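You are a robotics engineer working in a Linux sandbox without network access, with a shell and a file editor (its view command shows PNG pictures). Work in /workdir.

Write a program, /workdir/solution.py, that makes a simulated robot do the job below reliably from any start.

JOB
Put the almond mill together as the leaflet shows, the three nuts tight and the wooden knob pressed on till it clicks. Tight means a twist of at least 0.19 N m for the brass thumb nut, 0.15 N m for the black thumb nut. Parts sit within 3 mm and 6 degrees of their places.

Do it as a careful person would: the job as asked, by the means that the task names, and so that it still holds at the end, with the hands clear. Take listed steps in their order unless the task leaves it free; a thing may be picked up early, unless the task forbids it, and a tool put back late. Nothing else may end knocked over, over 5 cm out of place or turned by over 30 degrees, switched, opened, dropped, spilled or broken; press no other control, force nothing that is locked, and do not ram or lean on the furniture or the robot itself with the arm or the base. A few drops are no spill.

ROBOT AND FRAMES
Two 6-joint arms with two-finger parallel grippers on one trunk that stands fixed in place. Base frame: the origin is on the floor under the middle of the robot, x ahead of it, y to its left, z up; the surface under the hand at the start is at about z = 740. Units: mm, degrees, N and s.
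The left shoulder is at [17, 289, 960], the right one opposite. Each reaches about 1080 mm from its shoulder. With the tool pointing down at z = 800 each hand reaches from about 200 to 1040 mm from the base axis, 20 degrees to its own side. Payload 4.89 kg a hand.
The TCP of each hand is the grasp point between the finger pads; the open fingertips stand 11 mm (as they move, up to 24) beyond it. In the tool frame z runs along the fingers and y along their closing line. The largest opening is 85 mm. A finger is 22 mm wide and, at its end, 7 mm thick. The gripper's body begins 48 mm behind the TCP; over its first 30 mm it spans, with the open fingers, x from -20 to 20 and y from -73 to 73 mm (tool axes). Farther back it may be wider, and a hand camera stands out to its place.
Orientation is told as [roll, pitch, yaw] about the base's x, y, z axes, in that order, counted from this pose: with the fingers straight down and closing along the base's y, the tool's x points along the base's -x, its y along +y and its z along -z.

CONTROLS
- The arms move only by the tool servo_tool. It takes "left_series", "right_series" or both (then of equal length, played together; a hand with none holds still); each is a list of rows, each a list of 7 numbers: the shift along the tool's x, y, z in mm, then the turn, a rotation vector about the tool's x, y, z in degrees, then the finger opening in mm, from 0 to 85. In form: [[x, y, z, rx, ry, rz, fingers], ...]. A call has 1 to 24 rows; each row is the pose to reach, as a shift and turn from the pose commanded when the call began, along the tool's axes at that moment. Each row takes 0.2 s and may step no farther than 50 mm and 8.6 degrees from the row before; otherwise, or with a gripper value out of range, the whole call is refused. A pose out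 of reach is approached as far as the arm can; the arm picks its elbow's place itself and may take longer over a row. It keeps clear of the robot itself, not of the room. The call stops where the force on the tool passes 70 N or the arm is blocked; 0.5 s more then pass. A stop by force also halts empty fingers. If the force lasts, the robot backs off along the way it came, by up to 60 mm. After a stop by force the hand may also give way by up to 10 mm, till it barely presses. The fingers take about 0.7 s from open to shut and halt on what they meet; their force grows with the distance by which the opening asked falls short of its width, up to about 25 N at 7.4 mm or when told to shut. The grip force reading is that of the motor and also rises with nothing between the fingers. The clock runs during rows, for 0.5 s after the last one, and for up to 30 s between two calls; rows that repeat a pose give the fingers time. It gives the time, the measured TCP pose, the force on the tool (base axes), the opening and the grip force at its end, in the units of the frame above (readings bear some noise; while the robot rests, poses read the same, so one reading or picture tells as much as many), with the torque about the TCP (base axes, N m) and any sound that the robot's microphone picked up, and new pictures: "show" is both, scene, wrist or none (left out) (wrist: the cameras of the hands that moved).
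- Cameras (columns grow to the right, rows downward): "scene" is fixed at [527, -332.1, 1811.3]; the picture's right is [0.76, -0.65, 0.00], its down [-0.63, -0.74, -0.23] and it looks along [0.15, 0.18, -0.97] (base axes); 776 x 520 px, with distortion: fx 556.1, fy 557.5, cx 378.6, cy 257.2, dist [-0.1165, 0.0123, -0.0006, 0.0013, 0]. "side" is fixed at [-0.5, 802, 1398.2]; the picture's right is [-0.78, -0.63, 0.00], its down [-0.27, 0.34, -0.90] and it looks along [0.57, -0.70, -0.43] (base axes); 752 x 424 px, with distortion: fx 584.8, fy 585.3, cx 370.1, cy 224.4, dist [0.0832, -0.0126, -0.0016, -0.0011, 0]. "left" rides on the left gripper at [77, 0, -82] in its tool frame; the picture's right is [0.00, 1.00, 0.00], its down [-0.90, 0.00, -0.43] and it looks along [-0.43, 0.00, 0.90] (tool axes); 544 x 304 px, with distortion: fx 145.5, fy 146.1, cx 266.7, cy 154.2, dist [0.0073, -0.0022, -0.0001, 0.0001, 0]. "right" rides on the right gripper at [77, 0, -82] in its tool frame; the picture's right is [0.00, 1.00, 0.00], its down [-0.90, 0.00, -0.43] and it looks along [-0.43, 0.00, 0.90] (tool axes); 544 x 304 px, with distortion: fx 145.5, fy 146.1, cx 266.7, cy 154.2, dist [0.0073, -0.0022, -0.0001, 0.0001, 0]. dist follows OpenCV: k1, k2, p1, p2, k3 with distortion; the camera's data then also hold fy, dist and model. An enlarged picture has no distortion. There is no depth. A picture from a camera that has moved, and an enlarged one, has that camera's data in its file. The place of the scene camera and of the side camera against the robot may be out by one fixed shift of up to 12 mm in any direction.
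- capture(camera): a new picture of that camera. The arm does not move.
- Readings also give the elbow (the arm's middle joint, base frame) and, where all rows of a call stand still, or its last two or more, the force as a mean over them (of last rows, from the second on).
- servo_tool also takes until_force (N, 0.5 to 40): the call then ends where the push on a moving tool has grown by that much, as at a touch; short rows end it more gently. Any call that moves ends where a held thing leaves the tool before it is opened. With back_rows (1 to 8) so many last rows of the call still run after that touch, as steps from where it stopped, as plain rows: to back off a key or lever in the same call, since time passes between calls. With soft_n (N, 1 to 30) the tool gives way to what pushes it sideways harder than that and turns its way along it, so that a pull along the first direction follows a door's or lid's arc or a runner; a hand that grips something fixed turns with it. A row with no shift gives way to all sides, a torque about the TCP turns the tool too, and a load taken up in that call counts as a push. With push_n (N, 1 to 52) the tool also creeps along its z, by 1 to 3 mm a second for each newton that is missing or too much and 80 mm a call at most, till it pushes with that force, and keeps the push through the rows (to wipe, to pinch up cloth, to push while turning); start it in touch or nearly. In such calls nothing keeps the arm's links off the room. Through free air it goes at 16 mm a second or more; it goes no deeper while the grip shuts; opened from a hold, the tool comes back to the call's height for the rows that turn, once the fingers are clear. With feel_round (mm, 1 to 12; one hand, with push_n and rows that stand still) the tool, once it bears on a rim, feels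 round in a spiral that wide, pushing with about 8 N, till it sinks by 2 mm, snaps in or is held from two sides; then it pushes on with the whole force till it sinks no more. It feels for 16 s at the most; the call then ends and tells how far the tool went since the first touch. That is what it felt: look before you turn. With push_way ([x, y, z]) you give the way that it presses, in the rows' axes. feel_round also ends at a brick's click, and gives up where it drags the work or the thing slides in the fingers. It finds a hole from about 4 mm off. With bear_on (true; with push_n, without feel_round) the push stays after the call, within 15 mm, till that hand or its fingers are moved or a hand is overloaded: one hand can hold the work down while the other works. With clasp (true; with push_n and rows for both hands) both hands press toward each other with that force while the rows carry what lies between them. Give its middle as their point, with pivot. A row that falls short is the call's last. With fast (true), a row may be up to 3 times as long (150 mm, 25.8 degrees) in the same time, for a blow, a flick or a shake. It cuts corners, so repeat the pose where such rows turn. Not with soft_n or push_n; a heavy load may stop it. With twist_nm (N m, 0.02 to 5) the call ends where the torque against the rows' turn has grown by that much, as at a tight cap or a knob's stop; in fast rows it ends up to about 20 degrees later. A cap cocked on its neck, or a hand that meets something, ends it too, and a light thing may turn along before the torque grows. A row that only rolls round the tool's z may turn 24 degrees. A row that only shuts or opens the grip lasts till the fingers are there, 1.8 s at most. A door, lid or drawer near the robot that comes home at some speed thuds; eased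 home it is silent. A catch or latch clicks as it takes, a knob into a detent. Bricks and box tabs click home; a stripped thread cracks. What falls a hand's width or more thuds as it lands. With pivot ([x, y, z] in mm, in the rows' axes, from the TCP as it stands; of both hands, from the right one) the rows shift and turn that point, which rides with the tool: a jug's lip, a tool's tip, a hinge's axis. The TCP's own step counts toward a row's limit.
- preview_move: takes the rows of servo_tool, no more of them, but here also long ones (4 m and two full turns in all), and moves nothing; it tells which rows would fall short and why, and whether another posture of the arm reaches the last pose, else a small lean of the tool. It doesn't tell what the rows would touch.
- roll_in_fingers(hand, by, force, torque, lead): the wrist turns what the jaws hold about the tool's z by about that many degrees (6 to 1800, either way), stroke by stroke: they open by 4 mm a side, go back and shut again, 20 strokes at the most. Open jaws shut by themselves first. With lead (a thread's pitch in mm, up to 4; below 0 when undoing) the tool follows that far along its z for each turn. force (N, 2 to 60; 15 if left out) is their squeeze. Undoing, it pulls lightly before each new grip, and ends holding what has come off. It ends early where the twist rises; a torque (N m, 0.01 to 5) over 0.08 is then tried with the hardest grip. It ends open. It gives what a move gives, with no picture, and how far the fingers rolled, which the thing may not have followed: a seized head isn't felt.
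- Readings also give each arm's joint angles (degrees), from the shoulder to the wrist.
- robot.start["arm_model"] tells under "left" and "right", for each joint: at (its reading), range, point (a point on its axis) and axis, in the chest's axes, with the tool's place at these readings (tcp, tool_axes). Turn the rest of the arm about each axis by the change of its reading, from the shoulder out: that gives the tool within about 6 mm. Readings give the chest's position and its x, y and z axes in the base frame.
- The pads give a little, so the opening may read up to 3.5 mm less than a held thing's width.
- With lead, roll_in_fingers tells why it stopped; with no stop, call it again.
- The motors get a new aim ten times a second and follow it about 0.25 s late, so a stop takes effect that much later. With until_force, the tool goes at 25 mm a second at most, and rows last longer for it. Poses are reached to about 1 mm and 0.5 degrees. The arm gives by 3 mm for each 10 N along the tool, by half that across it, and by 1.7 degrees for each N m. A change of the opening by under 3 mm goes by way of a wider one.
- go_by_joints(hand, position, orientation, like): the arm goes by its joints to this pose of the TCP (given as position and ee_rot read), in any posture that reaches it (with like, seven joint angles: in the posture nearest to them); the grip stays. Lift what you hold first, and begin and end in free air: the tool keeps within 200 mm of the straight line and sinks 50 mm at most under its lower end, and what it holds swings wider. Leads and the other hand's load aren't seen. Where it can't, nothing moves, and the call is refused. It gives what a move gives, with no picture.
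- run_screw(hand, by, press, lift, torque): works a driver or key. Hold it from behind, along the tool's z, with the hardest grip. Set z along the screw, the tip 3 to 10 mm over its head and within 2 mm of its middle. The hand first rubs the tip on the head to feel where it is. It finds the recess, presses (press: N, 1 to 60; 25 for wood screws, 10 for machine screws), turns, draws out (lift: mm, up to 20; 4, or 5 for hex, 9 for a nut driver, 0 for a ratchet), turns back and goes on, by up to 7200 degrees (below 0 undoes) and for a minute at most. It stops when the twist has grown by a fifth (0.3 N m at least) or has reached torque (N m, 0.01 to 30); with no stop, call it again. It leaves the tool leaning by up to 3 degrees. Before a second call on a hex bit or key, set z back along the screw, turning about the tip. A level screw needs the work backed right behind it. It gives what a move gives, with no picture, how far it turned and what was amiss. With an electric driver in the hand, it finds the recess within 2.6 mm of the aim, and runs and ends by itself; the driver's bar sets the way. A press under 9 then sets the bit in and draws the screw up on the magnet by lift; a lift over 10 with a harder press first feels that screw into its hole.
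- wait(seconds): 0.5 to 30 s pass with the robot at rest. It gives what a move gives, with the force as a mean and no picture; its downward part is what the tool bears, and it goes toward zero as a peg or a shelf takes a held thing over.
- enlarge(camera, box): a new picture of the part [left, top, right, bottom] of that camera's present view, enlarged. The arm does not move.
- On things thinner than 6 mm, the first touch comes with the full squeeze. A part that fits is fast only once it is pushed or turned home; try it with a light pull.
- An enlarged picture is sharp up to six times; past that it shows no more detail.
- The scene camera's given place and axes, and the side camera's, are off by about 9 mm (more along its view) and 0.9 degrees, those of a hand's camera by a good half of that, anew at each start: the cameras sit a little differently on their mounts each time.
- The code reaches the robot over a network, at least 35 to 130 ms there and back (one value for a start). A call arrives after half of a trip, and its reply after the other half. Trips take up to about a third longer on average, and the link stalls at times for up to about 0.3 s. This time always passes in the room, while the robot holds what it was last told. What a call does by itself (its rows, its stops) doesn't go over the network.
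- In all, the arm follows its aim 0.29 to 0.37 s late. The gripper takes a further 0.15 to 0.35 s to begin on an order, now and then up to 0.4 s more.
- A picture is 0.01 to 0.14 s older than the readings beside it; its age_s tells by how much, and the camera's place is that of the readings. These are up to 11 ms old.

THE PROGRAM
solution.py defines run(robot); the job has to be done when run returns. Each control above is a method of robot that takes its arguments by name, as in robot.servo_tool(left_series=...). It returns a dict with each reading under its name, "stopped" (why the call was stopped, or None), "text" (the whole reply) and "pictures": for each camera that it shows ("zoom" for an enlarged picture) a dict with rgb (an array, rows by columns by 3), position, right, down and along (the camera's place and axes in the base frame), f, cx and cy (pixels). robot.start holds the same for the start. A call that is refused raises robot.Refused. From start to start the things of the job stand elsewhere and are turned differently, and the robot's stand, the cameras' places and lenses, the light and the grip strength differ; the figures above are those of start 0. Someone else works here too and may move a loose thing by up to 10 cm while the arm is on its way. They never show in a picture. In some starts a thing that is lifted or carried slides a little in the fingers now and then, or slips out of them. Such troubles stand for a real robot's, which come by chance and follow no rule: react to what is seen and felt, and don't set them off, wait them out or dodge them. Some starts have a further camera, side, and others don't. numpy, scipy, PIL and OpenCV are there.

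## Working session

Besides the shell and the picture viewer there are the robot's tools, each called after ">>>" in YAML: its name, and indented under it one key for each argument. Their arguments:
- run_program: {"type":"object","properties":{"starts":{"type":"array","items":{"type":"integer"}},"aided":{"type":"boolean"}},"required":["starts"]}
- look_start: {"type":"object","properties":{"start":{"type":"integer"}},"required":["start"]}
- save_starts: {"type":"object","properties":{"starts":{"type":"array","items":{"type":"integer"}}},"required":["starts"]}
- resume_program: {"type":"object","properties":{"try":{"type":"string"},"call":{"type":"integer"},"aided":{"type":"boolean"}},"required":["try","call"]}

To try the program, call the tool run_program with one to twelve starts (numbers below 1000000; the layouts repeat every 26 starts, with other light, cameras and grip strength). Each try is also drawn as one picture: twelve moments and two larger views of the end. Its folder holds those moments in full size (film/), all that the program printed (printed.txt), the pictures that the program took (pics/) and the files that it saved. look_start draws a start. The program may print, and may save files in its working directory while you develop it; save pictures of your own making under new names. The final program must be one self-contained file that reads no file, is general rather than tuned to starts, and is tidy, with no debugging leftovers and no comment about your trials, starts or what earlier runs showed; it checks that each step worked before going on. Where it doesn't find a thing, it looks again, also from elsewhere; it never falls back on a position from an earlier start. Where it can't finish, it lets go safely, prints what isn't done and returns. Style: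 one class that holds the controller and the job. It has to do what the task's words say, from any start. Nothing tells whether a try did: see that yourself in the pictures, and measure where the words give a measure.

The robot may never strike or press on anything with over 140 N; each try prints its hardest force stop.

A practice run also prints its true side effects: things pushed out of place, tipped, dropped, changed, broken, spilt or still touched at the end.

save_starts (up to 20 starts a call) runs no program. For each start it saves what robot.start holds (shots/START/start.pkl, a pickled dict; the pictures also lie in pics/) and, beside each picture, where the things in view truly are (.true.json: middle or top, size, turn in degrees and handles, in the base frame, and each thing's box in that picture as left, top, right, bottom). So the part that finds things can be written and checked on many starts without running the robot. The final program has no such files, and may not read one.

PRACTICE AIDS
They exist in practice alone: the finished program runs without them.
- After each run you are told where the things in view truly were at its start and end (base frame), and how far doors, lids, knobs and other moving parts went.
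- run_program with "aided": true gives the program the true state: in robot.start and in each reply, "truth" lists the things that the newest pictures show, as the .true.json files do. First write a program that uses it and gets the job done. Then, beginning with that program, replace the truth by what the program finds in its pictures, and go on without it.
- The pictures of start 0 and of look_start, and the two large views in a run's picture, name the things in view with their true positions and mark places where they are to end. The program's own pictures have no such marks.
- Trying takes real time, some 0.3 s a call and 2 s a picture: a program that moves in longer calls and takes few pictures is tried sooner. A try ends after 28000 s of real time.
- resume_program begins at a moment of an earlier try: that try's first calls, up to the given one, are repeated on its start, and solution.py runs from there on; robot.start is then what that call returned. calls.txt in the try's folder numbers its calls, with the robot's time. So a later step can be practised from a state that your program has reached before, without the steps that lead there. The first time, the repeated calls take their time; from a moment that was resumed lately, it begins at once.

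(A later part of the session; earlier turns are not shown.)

>>> run_program:
  starts: [20,21,22,23,24,25,146,133]
  aided: false

```text
start 20: the program ran to its end; ended at 1481 s after 734 calls; force stops 0; side effects: none; picture: runs/035_start20/film.png
truly, at the start (base frame, mm): mill body middle [605.0, -70.0, 821.0], turned -90.0 degrees; flour drawer middle [383.0, -12.0, 760.0], turned -30.0 degrees; bronze bush middle [526.0, 242.0, 748.0], turned -144.0 degrees; mill spindle middle [626.0, 151.0, 816.0], turned -99.0 degrees; grinding cone middle [720.0, 234.0, 751.0], turned -125.0 degrees; grinding ring middle [522.0, 118.0, 755.0], turned -141.0 degrees; mill hopper middle [568.0, -277.0, 766.0], turned 75.0 degrees; mill bridge middle [533.0, -516.0, 744.0], turned -17.0 degrees; bronze bush middle [695.0, -165.0, 748.0], turned -13.0 degrees; red collar middle [378.0, -138.0, 746.0], turned 63.0 degrees; mill crank middle [495.0, -8.0, 752.0], turned 109.0 degrees; brass thumb nut middle [671.0, -317.0, 747.0], turned 86.0 degrees; brass thumb nut middle [451.0, -105.0, 747.0], turned 10.0 degrees; black thumb nut middle [557.0, 51.0, 749.0], turned -169.0 degrees; wooden knob middle [739.0, -351.0, 759.0], turned 95.0 degrees; parts block middle [634.0, 200.0, 750.0], turned -99.0 degrees
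truly, at the end (base frame, mm): mill body middle [605.0, -70.0, 821.0], turned -90.0 degrees; flour drawer middle [587.0, -70.0, 768.0], turned -90.0 degrees; bronze bush middle [604.0, -70.0, 892.0], turned -164.0 degrees; mill spindle middle [604.0, -70.0, 861.0], turned -42.0 degrees; grinding cone middle [605.0, -69.0, 820.0], turned -42.0 degrees; grinding ring middle [605.0, -70.0, 811.0], turned -127.0 degrees; mill hopper middle [606.0, -70.0, 844.0], turned 135.0 degrees; mill bridge middle [604.0, -70.0, 888.0], turned 90.0 degrees; bronze bush middle [605.0, -69.0, 797.0], turned 36.0 degrees; red collar middle [604.0, -71.0, 907.0], turned 85.0 degrees; mill crank middle [582.0, -102.0, 925.0], turned -125.0 degrees; brass thumb nut middle [605.0, -132.0, 899.0], turned 94.0 degrees; brass thumb nut middle [605.0, -8.0, 899.0], turned 21.0 degrees; black thumb nut middle [603.0, -71.0, 931.0], turned 168.0 degrees; wooden knob middle [560.0, -133.0, 940.0], turned 123.0 degrees; slide valve middle [495.0, 564.0, 754.0], turned -90.0 degrees
survey ['mill body'] []
  slid flour drawer 54 [-1.57 -0.08  2.54  0.01  1.55  0.29] 0.72
  slid flour drawer 93 [-1.87  0.04  1.9  -0.    1.74 -0.23] 0.78
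Trouble with the drawer: no way to take the flour drawer
  at 151 fit_drawer/slide_drawer_in/fetch
survey [] []
  slid grinding cone 292 [-0.69  0.02  0.73 -0.02  4.35 -0.01] 0.78
  slid mill bridge 378 [-1.05 -0.04  0.03  3.42  0.21 -0.3 ] 0.59
The mill is put together.
calls 734 clock 1481

start 21: the program ran to its end; ended at 1118 s after 601 calls; force stops 0; side effects: none; picture: runs/035_start21/film.png
truly, at the start (base frame, mm): mill body middle [550.0, -76.0, 821.0], turned 96.0 degrees; flour drawer middle [533.0, 105.0, 760.0], turned -101.0 degrees; bronze bush middle [634.0, 171.0, 748.0], turned -25.0 degrees; mill spindle middle [822.0, 103.0, 816.0], turned -95.0 degrees; grinding cone middle [702.0, 40.0, 751.0], turned 1.0 degrees; grinding ring middle [744.0, -36.0, 755.0], turned -31.0 degrees; mill hopper middle [792.0, -185.0, 766.0], turned -18.0 degrees; mill bridge middle [698.0, -241.0, 744.0], turned 87.0 degrees; bronze bush middle [831.0, -72.0, 748.0], turned 36.0 degrees; red collar middle [673.0, -90.0, 746.0], turned 89.0 degrees; mill crank middle [515.0, -216.0, 752.0], turned 15.0 degrees; brass thumb nut middle [572.0, -465.0, 747.0], turned 16.0 degrees; brass thumb nut middle [500.0, -370.0, 747.0], turned -131.0 degrees; black thumb nut middle [504.0, -308.0, 749.0], turned -109.0 degrees; wooden knob middle [638.0, -472.0, 759.0], turned 50.0 degrees; parts block middle [826.0, 153.0, 750.0], turned -95.0 degrees
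truly, at the end (base frame, mm): mill body middle [550.0, -76.0, 821.0], turned 96.0 degrees; flour drawer middle [566.0, -74.0, 768.0], turned 96.0 degrees; bronze bush middle [549.0, -76.0, 796.0], turned -62.0 degrees; mill spindle middle [550.0, -76.0, 861.0], turned -36.0 degrees; grinding cone middle [549.0, -76.0, 820.0], turned 55.0 degrees; grinding ring middle [550.0, -76.0, 811.0], turned -130.0 degrees; mill hopper middle [550.0, -76.0, 844.0], turned 49.0 degrees; mill bridge middle [550.0, -76.0, 888.0], turned 97.0 degrees; bronze bush middle [551.0, -75.0, 892.0], turned 19.0 degrees; red collar middle [551.0, -75.0, 907.0], turned 5.0 degrees; mill crank middle [570.0, -41.0, 925.0], turned 61.0 degrees; brass thumb nut middle [557.0, -138.0, 899.0], turned -27.0 degrees; brass thumb nut middle [543.0, -15.0, 899.0], turned -115.0 degrees; black thumb nut middle [551.0, -74.0, 931.0], turned -63.0 degrees; wooden knob middle [588.0, -8.0, 940.0], turned 95.0 degrees
survey ['mill body'] []
  slid grinding ring 170 [-13.18   0.    14.95  -0.   -73.47   0.  ] 0.6
Trouble with the ring: the grinding ring left the fingers
  at 171 <lambda>/stack/lower_onto/bring/fetch/take/lift/touch/line/play/check_load
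survey [] []
Trouble with the red collar: the red collar left the fingers
  at 422 <lambda>/stack/lower_onto/bring/hold_over/travel/play/check_load
survey [] []
The mill is put together.
calls 601 clock 1118

start 22: the program ran to its end; ended at 1150 s after 626 calls; force stops 0; side effects: none; picture: runs/035_start22/film.png
truly, at the start (base frame, mm): mill body middle [815.0, -31.0, 821.0], turned -95.0 degrees; flour drawer middle [636.0, 193.0, 760.0], turned -122.0 degrees; bronze bush middle [629.0, 106.0, 748.0], turned 71.0 degrees; mill spindle middle [910.0, 122.0, 816.0], turned -96.0 degrees; grinding cone middle [814.0, 284.0, 751.0], turned -2.0 degrees; grinding ring middle [599.0, -56.0, 755.0], turned 87.0 degrees; mill hopper middle [799.0, -280.0, 766.0], turned -160.0 degrees; mill bridge middle [707.0, -111.0, 744.0], turned 99.0 degrees; bronze bush middle [788.0, 183.0, 748.0], turned 171.0 degrees; red collar middle [885.0, -326.0, 746.0], turned -3.0 degrees; mill crank middle [923.0, -12.0, 752.0], turned -97.0 degrees; brass thumb nut middle [904.0, -216.0, 747.0], turned 38.0 degrees; brass thumb nut middle [737.0, -392.0, 747.0], turned -23.0 degrees; black thumb nut middle [631.0, -168.0, 749.0], turned 117.0 degrees; wooden knob middle [950.0, -439.0, 759.0], turned -147.0 degrees
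truly, at the end (base frame, mm): mill body middle [816.0, -31.0, 821.0], turned -95.0 degrees; flour drawer middle [798.0, -28.0, 768.0], turned -96.0 degrees; bronze bush middle [814.0, -31.0, 892.0], turned 100.0 degrees; mill spindle middle [815.0, -31.0, 861.0], turned -47.0 degrees; grinding cone middle [816.0, -30.0, 820.0], turned 41.0 degrees; grinding ring middle [816.0, -31.0, 811.0], turned 98.0 degrees; mill hopper middle [816.0, -31.0, 844.0], turned -106.0 degrees; mill bridge middle [815.0, -31.0, 888.0], turned 85.0 degrees; bronze bush middle [816.0, -30.0, 796.0], turned 136.0 degrees; red collar middle [814.0, -31.0, 907.0], turned 46.0 degrees; mill crank middle [789.0, -61.0, 925.0], turned -130.0 degrees; brass thumb nut middle [810.0, -92.0, 899.0], turned 45.0 degrees; brass thumb nut middle [821.0, 31.0, 899.0], turned -35.0 degrees; black thumb nut middle [813.0, -32.0, 931.0], turned 146.0 degrees; wooden knob middle [764.0, -90.0, 939.0], turned -144.0 degrees
survey ['mill body'] []
The mill is put together.
calls 626 clock 1150

start 23: the program ran to its end; ended at 1359 s after 755 calls; force stops 0; side effects: none; picture: runs/035_start23/film.png
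truly, at the start (base frame, mm): mill body middle [671.0, -202.0, 821.0], turned -97.0 degrees; flour drawer middle [630.0, -36.0, 760.0], turned -128.0 degrees; bronze bush middle [498.0, -2.0, 748.0], turned -140.0 degrees; mill spindle middle [738.0, 1.0, 816.0], turned -91.0 degrees; grinding cone middle [485.0, 114.0, 751.0], turned -106.0 degrees; grinding ring middle [813.0, 189.0, 755.0], turned 73.0 degrees; mill hopper middle [484.0, -373.0, 766.0], turned 26.0 degrees; mill bridge middle [780.0, -531.0, 744.0], turned 48.0 degrees; bronze bush middle [569.0, -157.0, 748.0], turned -4.0 degrees; red collar middle [684.0, -461.0, 746.0], turned 147.0 degrees; mill crank middle [549.0, -237.0, 752.0], turned -117.0 degrees; brass thumb nut middle [608.0, -376.0, 747.0], turned -116.0 degrees; brass thumb nut middle [531.0, -467.0, 747.0], turned -81.0 degrees; black thumb nut middle [620.0, 70.0, 749.0], turned 156.0 degrees; wooden knob middle [704.0, -347.0, 759.0], turned -64.0 degrees; parts block middle [738.0, 51.0, 750.0], turned -91.0 degrees
truly, at the end (base frame, mm): mill body middle [672.0, -202.0, 821.0], turned -97.0 degrees; flour drawer middle [654.0, -200.0, 768.0], turned -98.0 degrees; bronze bush middle [672.0, -202.0, 796.0], turned -129.0 degrees; mill spindle middle [671.0, -202.0, 861.0], turned -49.0 degrees; grinding cone middle [672.0, -202.0, 820.0], turned -52.0 degrees; grinding ring middle [672.0, -202.0, 811.0], turned 50.0 degrees; mill hopper middle [672.0, -203.0, 844.0], turned 79.0 degrees; mill bridge middle [672.0, -202.0, 888.0], turned 82.0 degrees; bronze bush middle [671.0, -203.0, 892.0], turned -13.0 degrees; red collar middle [671.0, -203.0, 907.0], turned -177.0 degrees; mill crank middle [645.0, -232.0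, 925.0], turned -132.0 degrees; brass thumb nut middle [664.0, -263.0, 899.0], turned -109.0 degrees; brass thumb nut middle [680.0, -140.0, 899.0], turned -60.0 degrees; black thumb nut middle [671.0, -203.0, 931.0], turned 108.0 degrees; wooden knob middle [620.0, -260.0, 940.0], turned -62.0 degrees; slide valve middle [545.0, 464.0, 754.0], turned -90.0 degrees
survey ['mill body'] []
Trouble with the drawer: the flour drawer does not go on
  at 199 fit_drawer/slide_drawer_in/feel_past
survey [] []
  slid grinding cone 312 [-0.8   0.    0.81 -0.    4.17 -0.  ] 0.82
The mill is put together.
calls 755 clock 1358

start 24: the program ran to its end; ended at 794 s after 295 calls; force stops 0; side effects: none; picture: runs/035_start24/film.png
truly, at the start (base frame, mm): mill body middle [507.0, -136.0, 821.0], turned -89.0 degrees; flour drawer middle [377.0, 38.0, 760.0], turned -31.0 degrees; bronze bush middle [633.0, 128.0, 748.0], turned -43.0 degrees; mill spindle middle [731.0, -11.0, 816.0], turned -92.0 degrees; grinding cone middle [526.0, 202.0, 751.0], turned -128.0 degrees; grinding ring middle [638.0, 48.0, 755.0], turned -65.0 degrees; mill hopper middle [700.0, -335.0, 766.0], turned -59.0 degrees; mill bridge middle [746.0, -495.0, 744.0], turned -140.0 degrees; bronze bush middle [726.0, -130.0, 748.0], turned -127.0 degrees; red collar middle [610.0, -324.0, 746.0], turned 83.0 degrees; mill crank middle [522.0, -350.0, 752.0], turned -97.0 degrees; brass thumb nut middle [432.0, -333.0, 747.0], turned -167.0 degrees; brass thumb nut middle [637.0, -483.0, 747.0], turned -13.0 degrees; black thumb nut middle [631.0, -136.0, 749.0], turned -101.0 degrees; wooden knob middle [356.0, -389.0, 759.0], turned 75.0 degrees; parts block middle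 [733.0, 39.0, 750.0], turned -92.0 degrees
truly, at the end (base frame, mm): mill body middle [507.0, -136.0, 821.0], turned -89.0 degrees; flour drawer middle [490.0, -137.0, 768.0], turned -89.0 degrees; bronze bush middle [633.0, 128.0, 748.0], turned -43.0 degrees; mill spindle middle [507.0, -137.0, 861.0], turned -127.0 degrees; grinding cone middle [454.0, 50.0, 751.0], turned 89.0 degrees; grinding ring middle [638.0, 48.0, 755.0], turned -65.0 degrees; mill hopper middle [700.0, -335.0, 766.0], turned -59.0 degrees; mill bridge middle [746.0, -495.0, 744.0], turned -140.0 degrees; bronze bush middle [507.0, -137.0, 796.0], turned -171.0 degrees; red collar middle [610.0, -324.0, 746.0], turned 83.0 degrees; mill crank middle [522.0, -350.0, 752.0], turned -97.0 degrees; brass thumb nut middle [432.0, -333.0, 747.0], turned -167.0 degrees; brass thumb nut middle [637.0, -483.0, 747.0], turned -13.0 degrees; black thumb nut middle [631.0, -136.0, 749.0], turned -101.0 degrees; wooden knob middle [356.0, -389.0, 759.0], turned 75.0 degrees; parts block middle [733.0, 39.0, 750.0], turned -92.0 degrees
survey ['mill body'] []
Trouble with the cone: the grinding cone is not where it was
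  at 136 cone/stack/lower_onto/bring/fetch/free_up/set_aside/take/find_loose
survey [] []
Trouble with the cone: the grinding cone is not where it was
  at 149 cone/stack/lower_onto/bring/fetch/free_up/set_aside/take/find_loose
survey ['grinding cone'] [(array([509., 128.]), array([18., 14., 46.]))]
  left on mill grinding cone [-1.42  1.16 -0.01 -0.82  0.02 29.88] 0.44 164 1.108267716535433
Trouble with the cone: no way to take the grinding cone
  at 295 cone/stack/lower_onto/bring/fetch
calls 295 clock 794

start 25: the program ran to its end; ended at 1000 s after 519 calls; force stops 0; side effects: none; picture: runs/035_start25/film.png
truly, at the start (base frame, mm): mill body middle [679.0, 30.0, 821.0], turned 89.0 degrees; flour drawer middle [543.0, 10.0, 760.0], turned 161.0 degrees; bronze bush middle [791.0, 108.0, 751.0], turned -125.0 degrees; mill spindle middle [792.0, 156.0, 816.0], turned -96.0 degrees; grinding cone middle [679.0, 321.0, 751.0], turned -99.0 degrees; grinding ring middle [679.0, 184.0, 755.0], turned 68.0 degrees; mill hopper middle [754.0, -352.0, 766.0], turned 171.0 degrees; mill bridge middle [754.0, -170.0, 744.0], turned 90.0 degrees; bronze bush middle [568.0, 125.0, 748.0], turned 18.0 degrees; red collar middle [618.0, -185.0, 746.0], turned -160.0 degrees; mill crank middle [504.0, -292.0, 752.0], turned 142.0 degrees; brass thumb nut middle [624.0, -300.0, 747.0], turned -45.0 degrees; brass thumb nut middle [615.0, -461.0, 747.0], turned 30.0 degrees; black thumb nut middle [434.0, 161.0, 749.0], turned 141.0 degrees; wooden knob middle [891.0, -403.0, 759.0], turned -134.0 degrees; parts block middle [797.0, 206.0, 750.0], turned -96.0 degrees
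truly, at the end (base frame, mm): mill body middle [679.0, 30.0, 821.0], turned 89.0 degrees; flour drawer middle [695.0, 30.0, 768.0], turned 89.0 degrees; bronze bush middle [602.0, 6.0, 748.0], turned -179.0 degrees; mill spindle middle [678.0, 31.0, 861.0], turned -128.0 degrees; grinding cone middle [677.0, 30.0, 820.0], turned -128.0 degrees; grinding ring middle [678.0, 30.0, 811.0], turned 67.0 degrees; mill hopper middle [679.0, 30.0, 844.0], turned -99.0 degrees; mill bridge middle [679.0, 30.0, 888.0], turned 89.0 degrees; bronze bush middle [678.0, 31.0, 796.0], turned 32.0 degrees; red collar middle [618.0, -185.0, 746.0], turned -160.0 degrees; mill crank middle [504.0, -292.0, 752.0], turned 142.0 degrees; brass thumb nut middle [680.0, 92.0, 899.0], turned -36.0 degrees; brass thumb nut middle [677.0, -32.0, 899.0], turned 56.0 degrees; black thumb nut middle [434.0, 161.0, 749.0], turned 141.0 degrees; wooden knob middle [891.0, -403.0, 759.0], turned -134.0 degrees; parts block middle [797.0, 206.0, 750.0], turned -96.0 degrees
survey ['mill body', 'bronze bush'] [(array([790., 105.]), array([10., 14., 46.]))]
  left on mill bronze bush [-1.7  -0.19 -0.01 -0.14 -0.53  0.04] 0.18 83 0.73
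  left on mill bronze bush [ 1.51 -1.27 13.74 -0.35  0.31  0.01] 0.29 95 0.9
Trouble with the upper bush: the bronze bush is not where it was
  at 404 <lambda>/stack/lower_onto/bring/fetch/free_up/set_aside/take/find_loose
survey ['bronze bush'] [(array([792., 101.]), array([ 9., 14., 46.]))]
  left on mill bronze bush [ 1.17  1.55  9.99 -0.2  -0.11 -0.03] 0.3 94 1.1195652173913042
Trouble with the upper bush: the fingers did not get hold of the bronze bush
  at 455 <lambda>/stack/lower_onto/bring/fetch/free_up/set_aside/take/close_on
survey ['bronze bush'] [(array([792., 100.]), array([ 9., 14., 46.]))]
  left on mill bronze bush [-1.24  1.89 -0.01  0.23 -0.15 -0.11] 0.31 55 1.0595238095238095
Trouble with the upper bush: the bronze bush left the fingers
  at 519 <lambda>/stack/lower_onto/bring/hold_over/travel/play/check_load
calls 519 clock 1000

start 146: the program ran to its end; ended at 1200 s after 623 calls; force stops 0; side effects: none; picture: runs/035_start146/film.png
truly, at the start (base frame, mm): mill body middle [778.0, -56.0, 821.0], turned 92.0 degrees; flour drawer middle [654.0, -139.0, 760.0], turned -179.0 degrees; bronze bush middle [784.0, 70.0, 748.0], turned 104.0 degrees; mill spindle middle [745.0, 102.0, 816.0], turned -102.0 degrees; grinding cone middle [637.0, 10.0, 751.0], turned -14.0 degrees; grinding ring middle [546.0, 127.0, 755.0], turned -78.0 degrees; mill hopper middle [679.0, -279.0, 766.0], turned 111.0 degrees; mill bridge middle [523.0, -452.0, 744.0], turned -74.0 degrees; bronze bush middle [780.0, 267.0, 748.0], turned -65.0 degrees; red collar middle [858.0, -278.0, 746.0], turned -116.0 degrees; mill crank middle [482.0, -134.0, 752.0], turned 158.0 degrees; brass thumb nut middle [832.0, -461.0, 747.0],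 turned 112.0 degrees; brass thumb nut middle [589.0, -464.0, 747.0], turned 167.0 degrees; black thumb nut middle [475.0, -203.0, 749.0], turned 145.0 degrees; wooden knob middle [690.0, -434.0, 759.0], turned -51.0 degrees; parts block middle [755.0, 150.0, 750.0], turned -102.0 degrees
truly, at the end (base frame, mm): mill body middle [684.0, -60.0, 821.0], turned 92.0 degrees; flour drawer middle [701.0, -60.0, 768.0], turned 92.0 degrees; bronze bush middle [685.0, -59.0, 892.0], turned 94.0 degrees; mill spindle middle [684.0, -60.0, 861.0], turned 141.0 degrees; grinding cone middle [684.0, -60.0, 820.0], turned -38.0 degrees; grinding ring middle [684.0, -60.0, 811.0], turned -91.0 degrees; mill hopper middle [684.0, -60.0, 844.0], turned -171.0 degrees; mill bridge middle [684.0, -60.0, 888.0], turned -88.0 degrees; bronze bush middle [684.0, -60.0, 796.0], turned -95.0 degrees; red collar middle [685.0, -59.0, 907.0], turned -67.0 degrees; mill crank middle [705.0, -27.0, 925.0], turned 58.0 degrees; brass thumb nut middle [687.0, -122.0, 899.0], turned 141.0 degrees; brass thumb nut middle [681.0, 1.0, 899.0], turned -165.0 degrees; black thumb nut middle [685.0, -59.0, 931.0], turned -66.0 degrees; wooden knob middle [726.0, 6.0, 940.0], turned 22.0 degrees
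survey ['mill body'] []
  slid brass thumb nut 353 [-2.13  0.01 -0.29 -0.01  5.69 -0.  ] 0.96
The mill is put together.
calls 623 clock 1200

start 133: the program ran to its end; ended at 1061 s after 582 calls; force stops 0; side effects: none; picture: runs/035_start133/film.png
truly, at the start (base frame, mm): mill body middle [707.0, -76.0, 821.0], turned -94.0 degrees; flour drawer middle [579.0, 130.0, 760.0], turned -151.0 degrees; bronze bush middle [737.0, 61.0, 748.0], turned -166.0 degrees; mill spindle middle [802.0, 88.0, 816.0], turned -89.0 degrees; grinding cone middle [815.0, -18.0, 751.0], turned -23.0 degrees; grinding ring middle [568.0, 3.0, 755.0], turned -155.0 degrees; mill hopper middle [796.0, -260.0, 766.0], turned -105.0 degrees; mill bridge middle [716.0, -352.0, 744.0], turned 178.0 degrees; bronze bush middle [874.0, 219.0, 748.0], turned -12.0 degrees; red collar middle [921.0, -386.0, 746.0], turned -113.0 degrees; mill crank middle [487.0, -251.0, 752.0], turned -59.0 degrees; brass thumb nut middle [755.0, -408.0, 747.0], turned -108.0 degrees; brass thumb nut middle [670.0, -219.0, 747.0], turned 129.0 degrees; black thumb nut middle [710.0, -277.0, 749.0], turned -124.0 degrees; wooden knob middle [548.0, -410.0, 759.0], turned 4.0 degrees; parts block middle [801.0, 138.0, 750.0], turned -89.0 degrees
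truly, at the end (base frame, mm): mill body middle [707.0, -76.0, 821.0], turned -94.0 degrees; flour drawer middle [690.0, -76.0, 768.0], turned -94.0 degrees; bronze bush middle [707.0, -76.0, 796.0], turned 161.0 degrees; mill spindle middle [707.0, -77.0, 861.0], turned -46.0 degrees; grinding cone middle [708.0, -76.0, 820.0], turned 45.0 degrees; grinding ring middle [707.0, -77.0, 811.0], turned -174.0 degrees; mill hopper middle [707.0, -77.0, 844.0], turned -33.0 degrees; mill bridge middle [707.0, -77.0, 888.0], turned -94.0 degrees; bronze bush middle [707.0, -78.0, 892.0], turned -9.0 degrees; red collar middle [707.0, -78.0, 907.0], turned -46.0 degrees; mill crank middle [682.0, -108.0, 925.0], turned -129.0 degrees; brass thumb nut middle [711.0, -15.0, 899.0], turned -90.0 degrees; brass thumb nut middle [703.0, -138.0, 899.0], turned 135.0 degrees; black thumb nut middle [706.0, -79.0, 931.0], turned -88.0 degrees; wooden knob middle [658.0, -138.0, 939.0], turned 40.0 degrees
survey ['mill body'] []
Trouble with the second brass nut: the brass thumb nut left the fingers
  at 311 <lambda>/fit_brass_nut/bring/fetch/take/lift/line/play/check_load
survey [] []
  slid bronze bush 387 [ 1.05  0.01  2.95 -0.   -2.21  0.  ] 0.97
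The mill is put together.
calls 582 clock 1061
```

```bash
cd /workdir/dev; sed -n '/^done the spindle/,$p' ../runs/035_start24/log.txt | cut -c1-230 | head -120
```

```text
done the spindle 116 258
117 t270 cone/stack/lower_onto/bring/fetch/take/travel   L [524.8, 207.5, 816.5] [0.2, 45.2, 99.6] F[0.1, 0.7, 0.6] T[0.02, -0.01, 0.01] w43.8  
118 t270 cone/stack/lower_onto/bring/fetch/take/find_loose/look enlarge    
  fit 118.1 find_loose/fit_on_level sup 0.54 n 158 [ 0.11  0.72 -0.   -0.2 ] -> [525.4  202.39 740.  ] 54.8
  fit 118.2 find_loose/fit_on_level sup 0.69 n 114 [-0.28 -0.47 -0.    0.21] -> [526.06 202.55 762.  ] -130.7
  fit 118.3 find_loose/fit_on_level sup 0.71 n 114 [-0.34 -0.49 -0.   -0.27] -> [526.01 202.53 762.  ] -124.4
  fit 118.4 find_loose/fit_on_level sup 0.69 n 114 [-0.36 -0.48 -0.   -0.27] -> [525.99 202.54 762.  ] -124.7
  fit 118.5 find_loose/fit_on_level sup 0.54 n 158 [ 0.14  0.52 -0.   -0.15] -> [525.35 202.4  740.  ] 55.4
  fit 118.6 find_loose/fit_on_level sup 0.59 n 100 [-0.26 -0.25  0.    0.27] -> [522.68 198.65 755.7 ] 52.1
  fit 118.7 find_loose/fit_on_level sup 0.59 n 100 [-0.12  0.03 -0.    0.39] -> [522.88 198.9  755.7 ] 52.5
  fit 118.8 find_loose/fit_on_level sup 0.58 n 158 [ 0.12  0.51 -0.   -0.14] -> [525.94 202.39 740.  ] 55.7
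  fit 118.9 find_loose/fit_on_level sup 0.56 n 96 [-0.31  0.1  -0.   -0.26] -> [521.46 205.89 755.7 ] -34.4
  fit 118.10 find_loose/fit_on_level sup 0.40 n 180 [-0.35  0.4  -0.   -0.16] -> [527.25 205.3  758.49] 58.4
  fit 118.11 find_loose/fit_on_level sup 0.39 n 181 [-0.53  0.36 -0.   -0.23] -> [527.25 205.23 758.49] 58.0
  fit 118.12 find_loose/fit_on_level sup 0.39 n 180 [ 0.11  0.38  0.   -0.18] -> [526.7  204.73 758.49] 75.5
  fit 118.13 find_loose/fit_on_level sup 0.56 n 158 [ 0.04 -0.11 -0.   -0.29] -> [525.99 202.51 740.  ] 55.3
119 t298 e/stack/lower_onto/bring/fetch/free_up/set_aside/take/travel   L [527.7, 205.2, 816.3] [-22.4, -10.4, -32.1] F[0.7, -0.2, 0.0] T[0.02, 0.02, -0.01] w43.8  
120 t302 e/stack/lower_onto/bring/fetch/free_up/set_aside/take/travel   L [529.8, 204.8, 818.3] [0.0, -15.1, -154.6] F[0.8, -1.1, 0.2] T[0.03, 0.0, 0.02] w43.8  
121 t302 ower_onto/bring/fetch/free_up/set_aside/take/find_loose/look enlarge    
  fit 121.1 find_loose/fit_on_level sup 0.34 n 176 [-0.17 -0.38  0.    0.06] -> [533.43 204.15 762.  ] -133.4
  fit 121.2 find_loose/fit_on_level sup 0.65 n 185 [ 0.03 -0.42  0.   -0.31] -> [526.04 201.7  740.  ] 51.3
  fit 121.3 find_loose/fit_on_level sup 0.65 n 185 [ 0.03 -0.42  0.   -0.22] -> [526.03 201.7  740.  ] 51.0
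  fit 121.4 find_loose/fit_on_level sup 0.50 n 157 [-0.22  0.04  0.    0.4 ] -> [537.28 206.52 758.49] 18.4
  fit 121.5 find_loose/fit_on_level sup 0.63 n 185 [0.04 0.12 0.   0.43] -> [526.04 201.64 740.  ] 48.2
  fit 121.6 find_loose/fit_on_level sup 0.50 n 179 [ 0.06 -0.02 -0.    0.62] -> [540.22 207.4  755.7 ] -159.7
  fit 121.7 find_loose/fit_on_level sup 0.34 n 176 [-0.85 -0.24  0.    0.07] -> [532.36 204.69 762.  ] -165.8
  fit 121.8 find_loose/fit_on_level sup 0.43 n 162 [ 0.1  -0.13 -0.    0.58] -> [536.24 206.32 758.49] 37.6
  fit 121.9 find_loose/fit_on_level sup 0.34 n 177 [-0.2  -0.02  0.    0.05] -> [533.81 204.31 762.  ] -177.6
  fit 121.10 find_loose/fit_on_level sup 0.42 n 160 [-0.16  0.01  0.   -0.09] -> [535.79 207.18 758.49] 46.9
  fit 121.11 find_loose/fit_on_level sup 0.47 n 179 [-0.21 -0.06  0.    0.39] -> [540.28 207.56 755.7 ] -158.9
  fit 121.12 find_loose/fit_on_level sup 0.35 n 176 [ 0.15 -0.18  0.   -0.  ] -> [533.36 204.15 762.  ] -134.6
  fit 121.13 find_loose/fit_on_level sup 0.43 n 178 [-0.31 -0.55  0.   -0.17] -> [527.19 198.74 755.7 ] 42.3
122 t328 e/stack/lower_onto/bring/fetch/free_up/set_aside/take/travel   L [517.4, 197.7, 816.3] [0.3, 44.9, -158.2] F[-0.3, 0.0, 0.5] T[0.02, 0.03, 0.03] w43.8  
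123 t328 ower_onto/bring/fetch/free_up/set_aside/take/find_loose/look enlarge    
  fit 123.1 find_loose/fit_on_level sup 0.65 n 159 [ 0.17 -0.04 -0.    0.45] -> [525.21 201.67 740.  ] 46.9
124 t329 stack/lower_onto/bring/fetch/free_up/set_aside/take/close_on   L [516.9, 199.5, 791.5] [-0.1, 45.2, -163.1] F[0.8, 1.0, -0.6] T[0.03, 0.0, -0.02] w43.8  
125 t331 lower_onto/bring/fetch/free_up/set_aside/take/close_on/touch  {'until_force': 8} L [517.0, 198.5, 766.7] [-0.1, 45.2, -163.1] F[-1.0, 0.8, -0.7] T[-0.02, -0.02, 0.0] w43.8  
126 t333 onto/bring/fetch/free_up/set_aside/take/close_on/set_fingers   L [516.8, 198.5, 766.5] [-0.1, 45.0, -163.1] F[0.8, -0.5, -0.1] T[0.04, -0.03, 0.02] w31.6  
127 t334 one/stack/lower_onto/bring/fetch/free_up/set_aside/take/lift   L [516.5, 199.8, 802.2] [-0.1, 44.9, -163.1] F[0.0, 0.3, -0.2] T[0.02, 0.01, -0.01] w31.6  
128 t334 onto/bring/fetch/free_up/set_aside/take/lift/check_hold/look enlarge    
  fit 128.1 check_hold/fit_in_pads sup 0.68 n 141 [ 0.1   0.    0.01  0.01  0.61 -0.  ] -> [525.1  202.46 775.75] 47.6
  fit 128.2 fit_in_pads/slid sup 0.72 n 141 [ 0.09 -0.    0.05 -0.24  0.44  0.  ] -> [525.02 202.44 776.66] 47.4
  hold grinding cone [ 0.1   0.1   0.01  0.43  0.01 -0.43] 0.68 [ 0.8   0.07 -0.64  0.31 -0.24 -0.31] 0.72 
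129 t338 ack/lower_onto/bring/fetch/free_up/set_aside/put_down/travel   L [512.4, 137.3, 810.0] [0.7, -44.8, -120.6] F[-0.3, -0.1, -0.8] T[0.01, 0.02, -0.01] w31.6  
130 t338 _onto/bring/fetch/free_up/set_aside/put_down/check_hold/look enlarge    
  fit 130.1 check_hold/fit_in_pads sup 0.74 n 140 [ 0.1  -0.    0.   -0.03  0.45 -0.  ] -> [499.26 114.47 800.81] 149.6
  fit 130.2 fit_in_pads/slid sup 0.77 n 140 [-0.01  0.01 -0.05  0.65  0.34 -0.  ] -> [498.9  113.84 801.03] 151.8
  hold grinding cone [ 0.1   0.07  0.    0.32 -0.03 -0.32] 0.74 [-0.    0.06  0.65  0.24 -1.35 -0.24] 0.77 
131 t341 tack/lower_onto/bring/fetch/free_up/set_aside/put_down/touch  {'until_force': 6} L [512.2, 139.1, 772.7] [1.4, -45.1, -121.1] F[0.1, 1.0, -0.1] T[0.02, 0.01, 0.01] w31.6  
132 t343 tack/lower_onto/bring/fetch/free_up/set_aside/put_down/touch  {'until_force': 4} L [512.8, 138.3, 765.6] [1.5, -45.0, -121.2] F[1.0, 0.6, -0.6] T[0.01, -0.02, 0.02] w31.6 stopped in row 4 (left hand): the force on the too
133 t344 to/bring/fetch/free_up/set_aside/put_down/let_go/set_fingers   L [512.8, 138.3, 765.6] [1.5, -45.0, -121.2] F[-1.0, 0.3, -0.6] T[0.0, 0.0, 0.01] w38.8  
134 t345 ack/lower_onto/bring/fetch/free_up/set_aside/put_down/let_go   L [512.3, 138.3, 816.0] [1.6, -44.9, -121.1] F[-0.9, 0.0, 1.1] T[-0.01, -0.01, 0.0] w38.8  
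135 t348 e/stack/lower_onto/bring/fetch/free_up/set_aside/take/travel   L [511.2, 136.3, 828.0] [0.2, -30.1, -120.2] F[0.0, 0.2, 0.2] T[-0.01, 0.01, -0.01] w43.9  
136 t348 ower_onto/bring/fetch/free_up/set_aside/take/find_loose/look enlarge    
  fit 136.1 find_loose/fit_on_level sup 0.48 n 185 [-0.1   0.06 -0.   -0.81] -> [505.85 121.62 755.92] 152.4
  fit 136.2 find_loose/fit_on_level sup 0.45 n 181 [ 0.36  0.41 -0.   -0.16] -> [510.59 132.22 755.95] -118.6
  fit 136.3 find_loose/fit_on_level sup 0.47 n 177 [ 0.27  0.17 -0.    0.38] -> [510.82 133.34 758.74] 64.6
  fit 136.4 find_loose/fit_on_level sup 0.53 n 179 [-0.28 -0.12  0.   -0.12] -> [506.87 132.44 758.74] 121.3
  fit 136.5 find_loose/fit_on_level sup 0.50 n 179 [-0.09  0.13  0.    0.41] -> [511.41 131.12 758.74] 36.4
  fit 136.6 find_loose/fit_on_level sup 0.54 n 177 [-0.5  -0.64  0.01 -0.69] -> [500.83 132.78 755.96] -50.7
  fit 136.7 find_loose/fit_on_level sup 0.47 n 97 [ 0.14  0.48 -0.    0.38] -> [501.05 131.69 755.95] -27.1
  fit 136.8 find_loose/fit_on_level sup 0.51 n 177 [-0.02 -0.26  0.   -0.05] -> [506.11 125.34 762.25] -125.1
  fit 136.9 find_loose/fit_on_level sup 0.49 n 178 [-0.02 -0.29  0.    0.05] -> [506.11 125.31 762.25] -130.8
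  fit 136.10 find_loose/fit_on_level sup 0.47 n 177 [ 0.06  0.22 -0.   -0.05] -> [506.2  125.22 762.25] -134.9
  fit 136.11 find_loose/fit_on_level sup 0.48 n 181 [-0.05 -0.09  0.    0.03] -> [505.68 119.85 740.25] 82.3
  fit 136.12 find_loose/fit_on_level sup 0.49 n 186 [0.06 0.24 0.   0.14] -> [502.79 120.7  740.25] 60.1
  fit 136.13 find_loose/fit_on_level sup 0.48 n 181 [-0.05  0.26  0.   -0.09] -> [502.68 120.73 740.25] 65.9
  fit 136.14 find_loose/fit_leaning sup 0.57 n 138 [-0.08 -0.2   0.16  0.02 -0.14 -0.64] -> [502.28 131.54 755.98] -103.8
  fit 136.15 find_loose/fit_leaning sup 0.52 n 139 [-0.15 -0.07  0.08 -0.12 -0.4  -0.59] -> [502.07 131.43 755.94] -105.4
  fit 136.16 find_loose/fit_leaning sup 0.56 n 146 [-0.13 -0.23  0.18 -0.07 -0.19 -0.19] -> [502.24 131.56 755.98] -102.2
  fit 136.17 find_loose/fit_leaning sup 0.53 n 139 [-0.11  0.11  0.09 -0.19 -0.52 -0.18] -> [501.97 131.26 755.95] -102.8
  fit 136.18 find_loose/fit_leaning sup 0.51 n 139 [-0.23 -0.24  0.13  0.25  0.57  0.13] -> [502.18 131.45 755.89] -99.3
  at 136 cone/stack/lower_onto/bring/fetch/free_up/set_aside/take/find_loose
137 t361 withdraw/park/travel   L [270.3, 288.3, 1060.8] [0.2, -0.2, 0.2] F[-0.1, 0.2, 0.1] T[0.04, 0.01, -0.02] w43.9  
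138 t361 survey/chart_bench enlarge    
139 t361 survey/chart_bench enlarge    
140 t361 survey/chart_bench enlarge    
141 t361 survey/chart_bench enlarge    
142 t361 survey/chart_bench enlarge    
143 t361 survey/chart_bench enlarge    
144 t361 survey/chart_bench enlarge    
145 t361 survey/chart_bench enlarge    
146 t361 survey/chart_bench enlarge    
survey [] []
147 t398 e/stack/lower_onto/bring/fetch/free_up/set_aside/take/travel   L [496.4, 131.2, 827.4] [-2.1, -14.5, -144.7] F[0.2, 0.3, -0.8] T[-0.04, -0.03, 0.01] w43.9  
148 t399 e/stack/lower_onto/bring/fetch/free_up/set_aside/take/travel   L [509.5, 124.5, 819.2] [0.4, -14.8, -152.1] F[0.6, 0.3, 0.3] T[0.03, -0.01, 0.01] w43.9  
149 t399 ower_onto/bring/fetch/free_up/set_aside/take/find_loose/look enlarge    
  fit 149.1 find_loose/fit_on_level sup 0.48 n 176 [-0.48 -0.24  0.    0.03] -> [510.86 128.27 762.22] -131.6
  fit 149.2 find_loose/fit_on_level sup 0.48 n 144 [ 0.1   0.58 -0.    0.2 ] -> [505.73 128.88 758.71] 171.8
  fit 149.3 find_loose/fit_on_level sup 0.47 n 177 [-0.19 -0.01 -0.    0.02] -> [510.78 128.2  762.22] -160.0
  fit 149.4 find_loose/fit_on_level sup 0.50 n 177 [ 0.1   0.34 -0.   -0.04] -> [510.8  128.29 762.22] -163.6
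  fit 149.5 find_loose/fit_on_level sup 0.51 n 187 [ 0.03  0.11  0.   -0.06] -> [510.73 128.45 762.22] -156.1
  fit 149.6 find_loose/fit_on_level sup 0.49 n 178 [ 0.43  0.62 -0.01  0.43] -> [506.43 135.33 758.7 ] 117.9
  fit 149.7 find_loose/fit_on_level sup 0.47 n 144 [-0.18 -0.    0.   -1.14] -> [504.35 126.38 758.71] 166.9
  fit 149.8 find_loose/fit_on_level sup 0.42 n 179 [ 0.08  0.05 -0.    0.3 ] -> [521.64 128.17 755.92] -178.4
  fit 149.9 find_loose/fit_on_level sup 0.40 n 179 [ 0.23 -0.08 -0.   -0.77] -> [516.46 123.31 755.92] 168.3
  fit 149.10 find_loose/fit_on_level sup 0.43 n 176 [ 0.02  0.16 -0.   -0.58] -> [521.5  129.14 755.92] -173.8
  fit 149.11 find_loose/fit_on_level sup 0.45 n 196 [-0.12 -0.33  0.   -0.21] -> [505.91 125.81 740.22] 29.8
  fit 149.12 find_loose/fit_on_level sup 0.46 n 186 [-0.29 -0.4   0.   -0.18] -> [504.61 124.01 740.22] 63.2
  fit 149.13 find_loose/fit_on_level sup 0.49 n 194 [-0.06  0.1   0.    0.02] -> [505.84 125.51 740.22] 24.8
  fit 149.14 find_loose/fit_leaning sup 0.47 n 144 [-0.12 -0.08  0.02  0.34  0.93  0.44] -> [504.95 126.09 758.72] 170.0
  fit 149.15 find_loose/fit_leaning sup 0.53 n 147 [-0.22 -0.13  0.22  0.06  0.91 -0.14] -> [505.83 128.79 758.88] 155.0
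  fit 149.16 find_loose/fit_leaning sup 0.55 n 144 [-0.3  -0.11  0.24  0.04  0.62 -0.11] -> [505.77 128.88 758.94] 146.4
  fit 149.17 find_loose/fit_leaning sup 0.57 n 144 [-0.3  -0.07  0.15 -0.18 -0.06 -0.37] -> [505.99 128.9  759.3 ] 125.9
  fit 149.18 find_loose/fit_leaning sup 0.55 n 143 [-0.24  0.09  0.09 -0.2   0.06 -0.43] -> [506.05 128.89 759.27] 124.3
  at 149 cone/stack/lower_onto/bring/fetch/free_up/set_aside/take/find_loose
150 t412 withdraw/park/travel   L [282.7, 281.2, 1050.0] [-0.4, 0.6, -7.2] F[0.5, -0.2, -0.7] T[-0.02, 0.02, 0.02] w43.9  
151 t413 withdraw/park/travel   L [269.6, 290.3, 1059.0] [-0.2, 0.1, 0.1] F[-0.6, 0.1, 1.2] T[0.01, -0.03, 0.02] w43.9  
152 t413 survey/chart_bench enlarge    
153 t413 survey/chart_bench enlarge    
154 t413 survey/chart_bench enlarge    
155 t413 survey/chart_bench enlarge    
156 t413 survey/chart_bench enlarge    
157 t413 survey/chart_bench enlarge    
158 t413 survey/chart_bench enlarge    
159 t413 survey/chart_bench enlarge    
160 t413 survey/chart_bench enlarge    
survey ['grinding cone'] [(array([509., 128.]), array([18., 14., 46.]))]
161 t441 cone/stack/left_on_mill/look_over/travel   R [473.7, -137.9, 977.0] [-0.2, -19.8, 1.6] F[0.0, 1.6, -0.2] T[-0.01, -0.02, 0.02] w40.3  
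162 t441 cone/stack/left_on_mill/look_over/find_mill/look enlarge    
```

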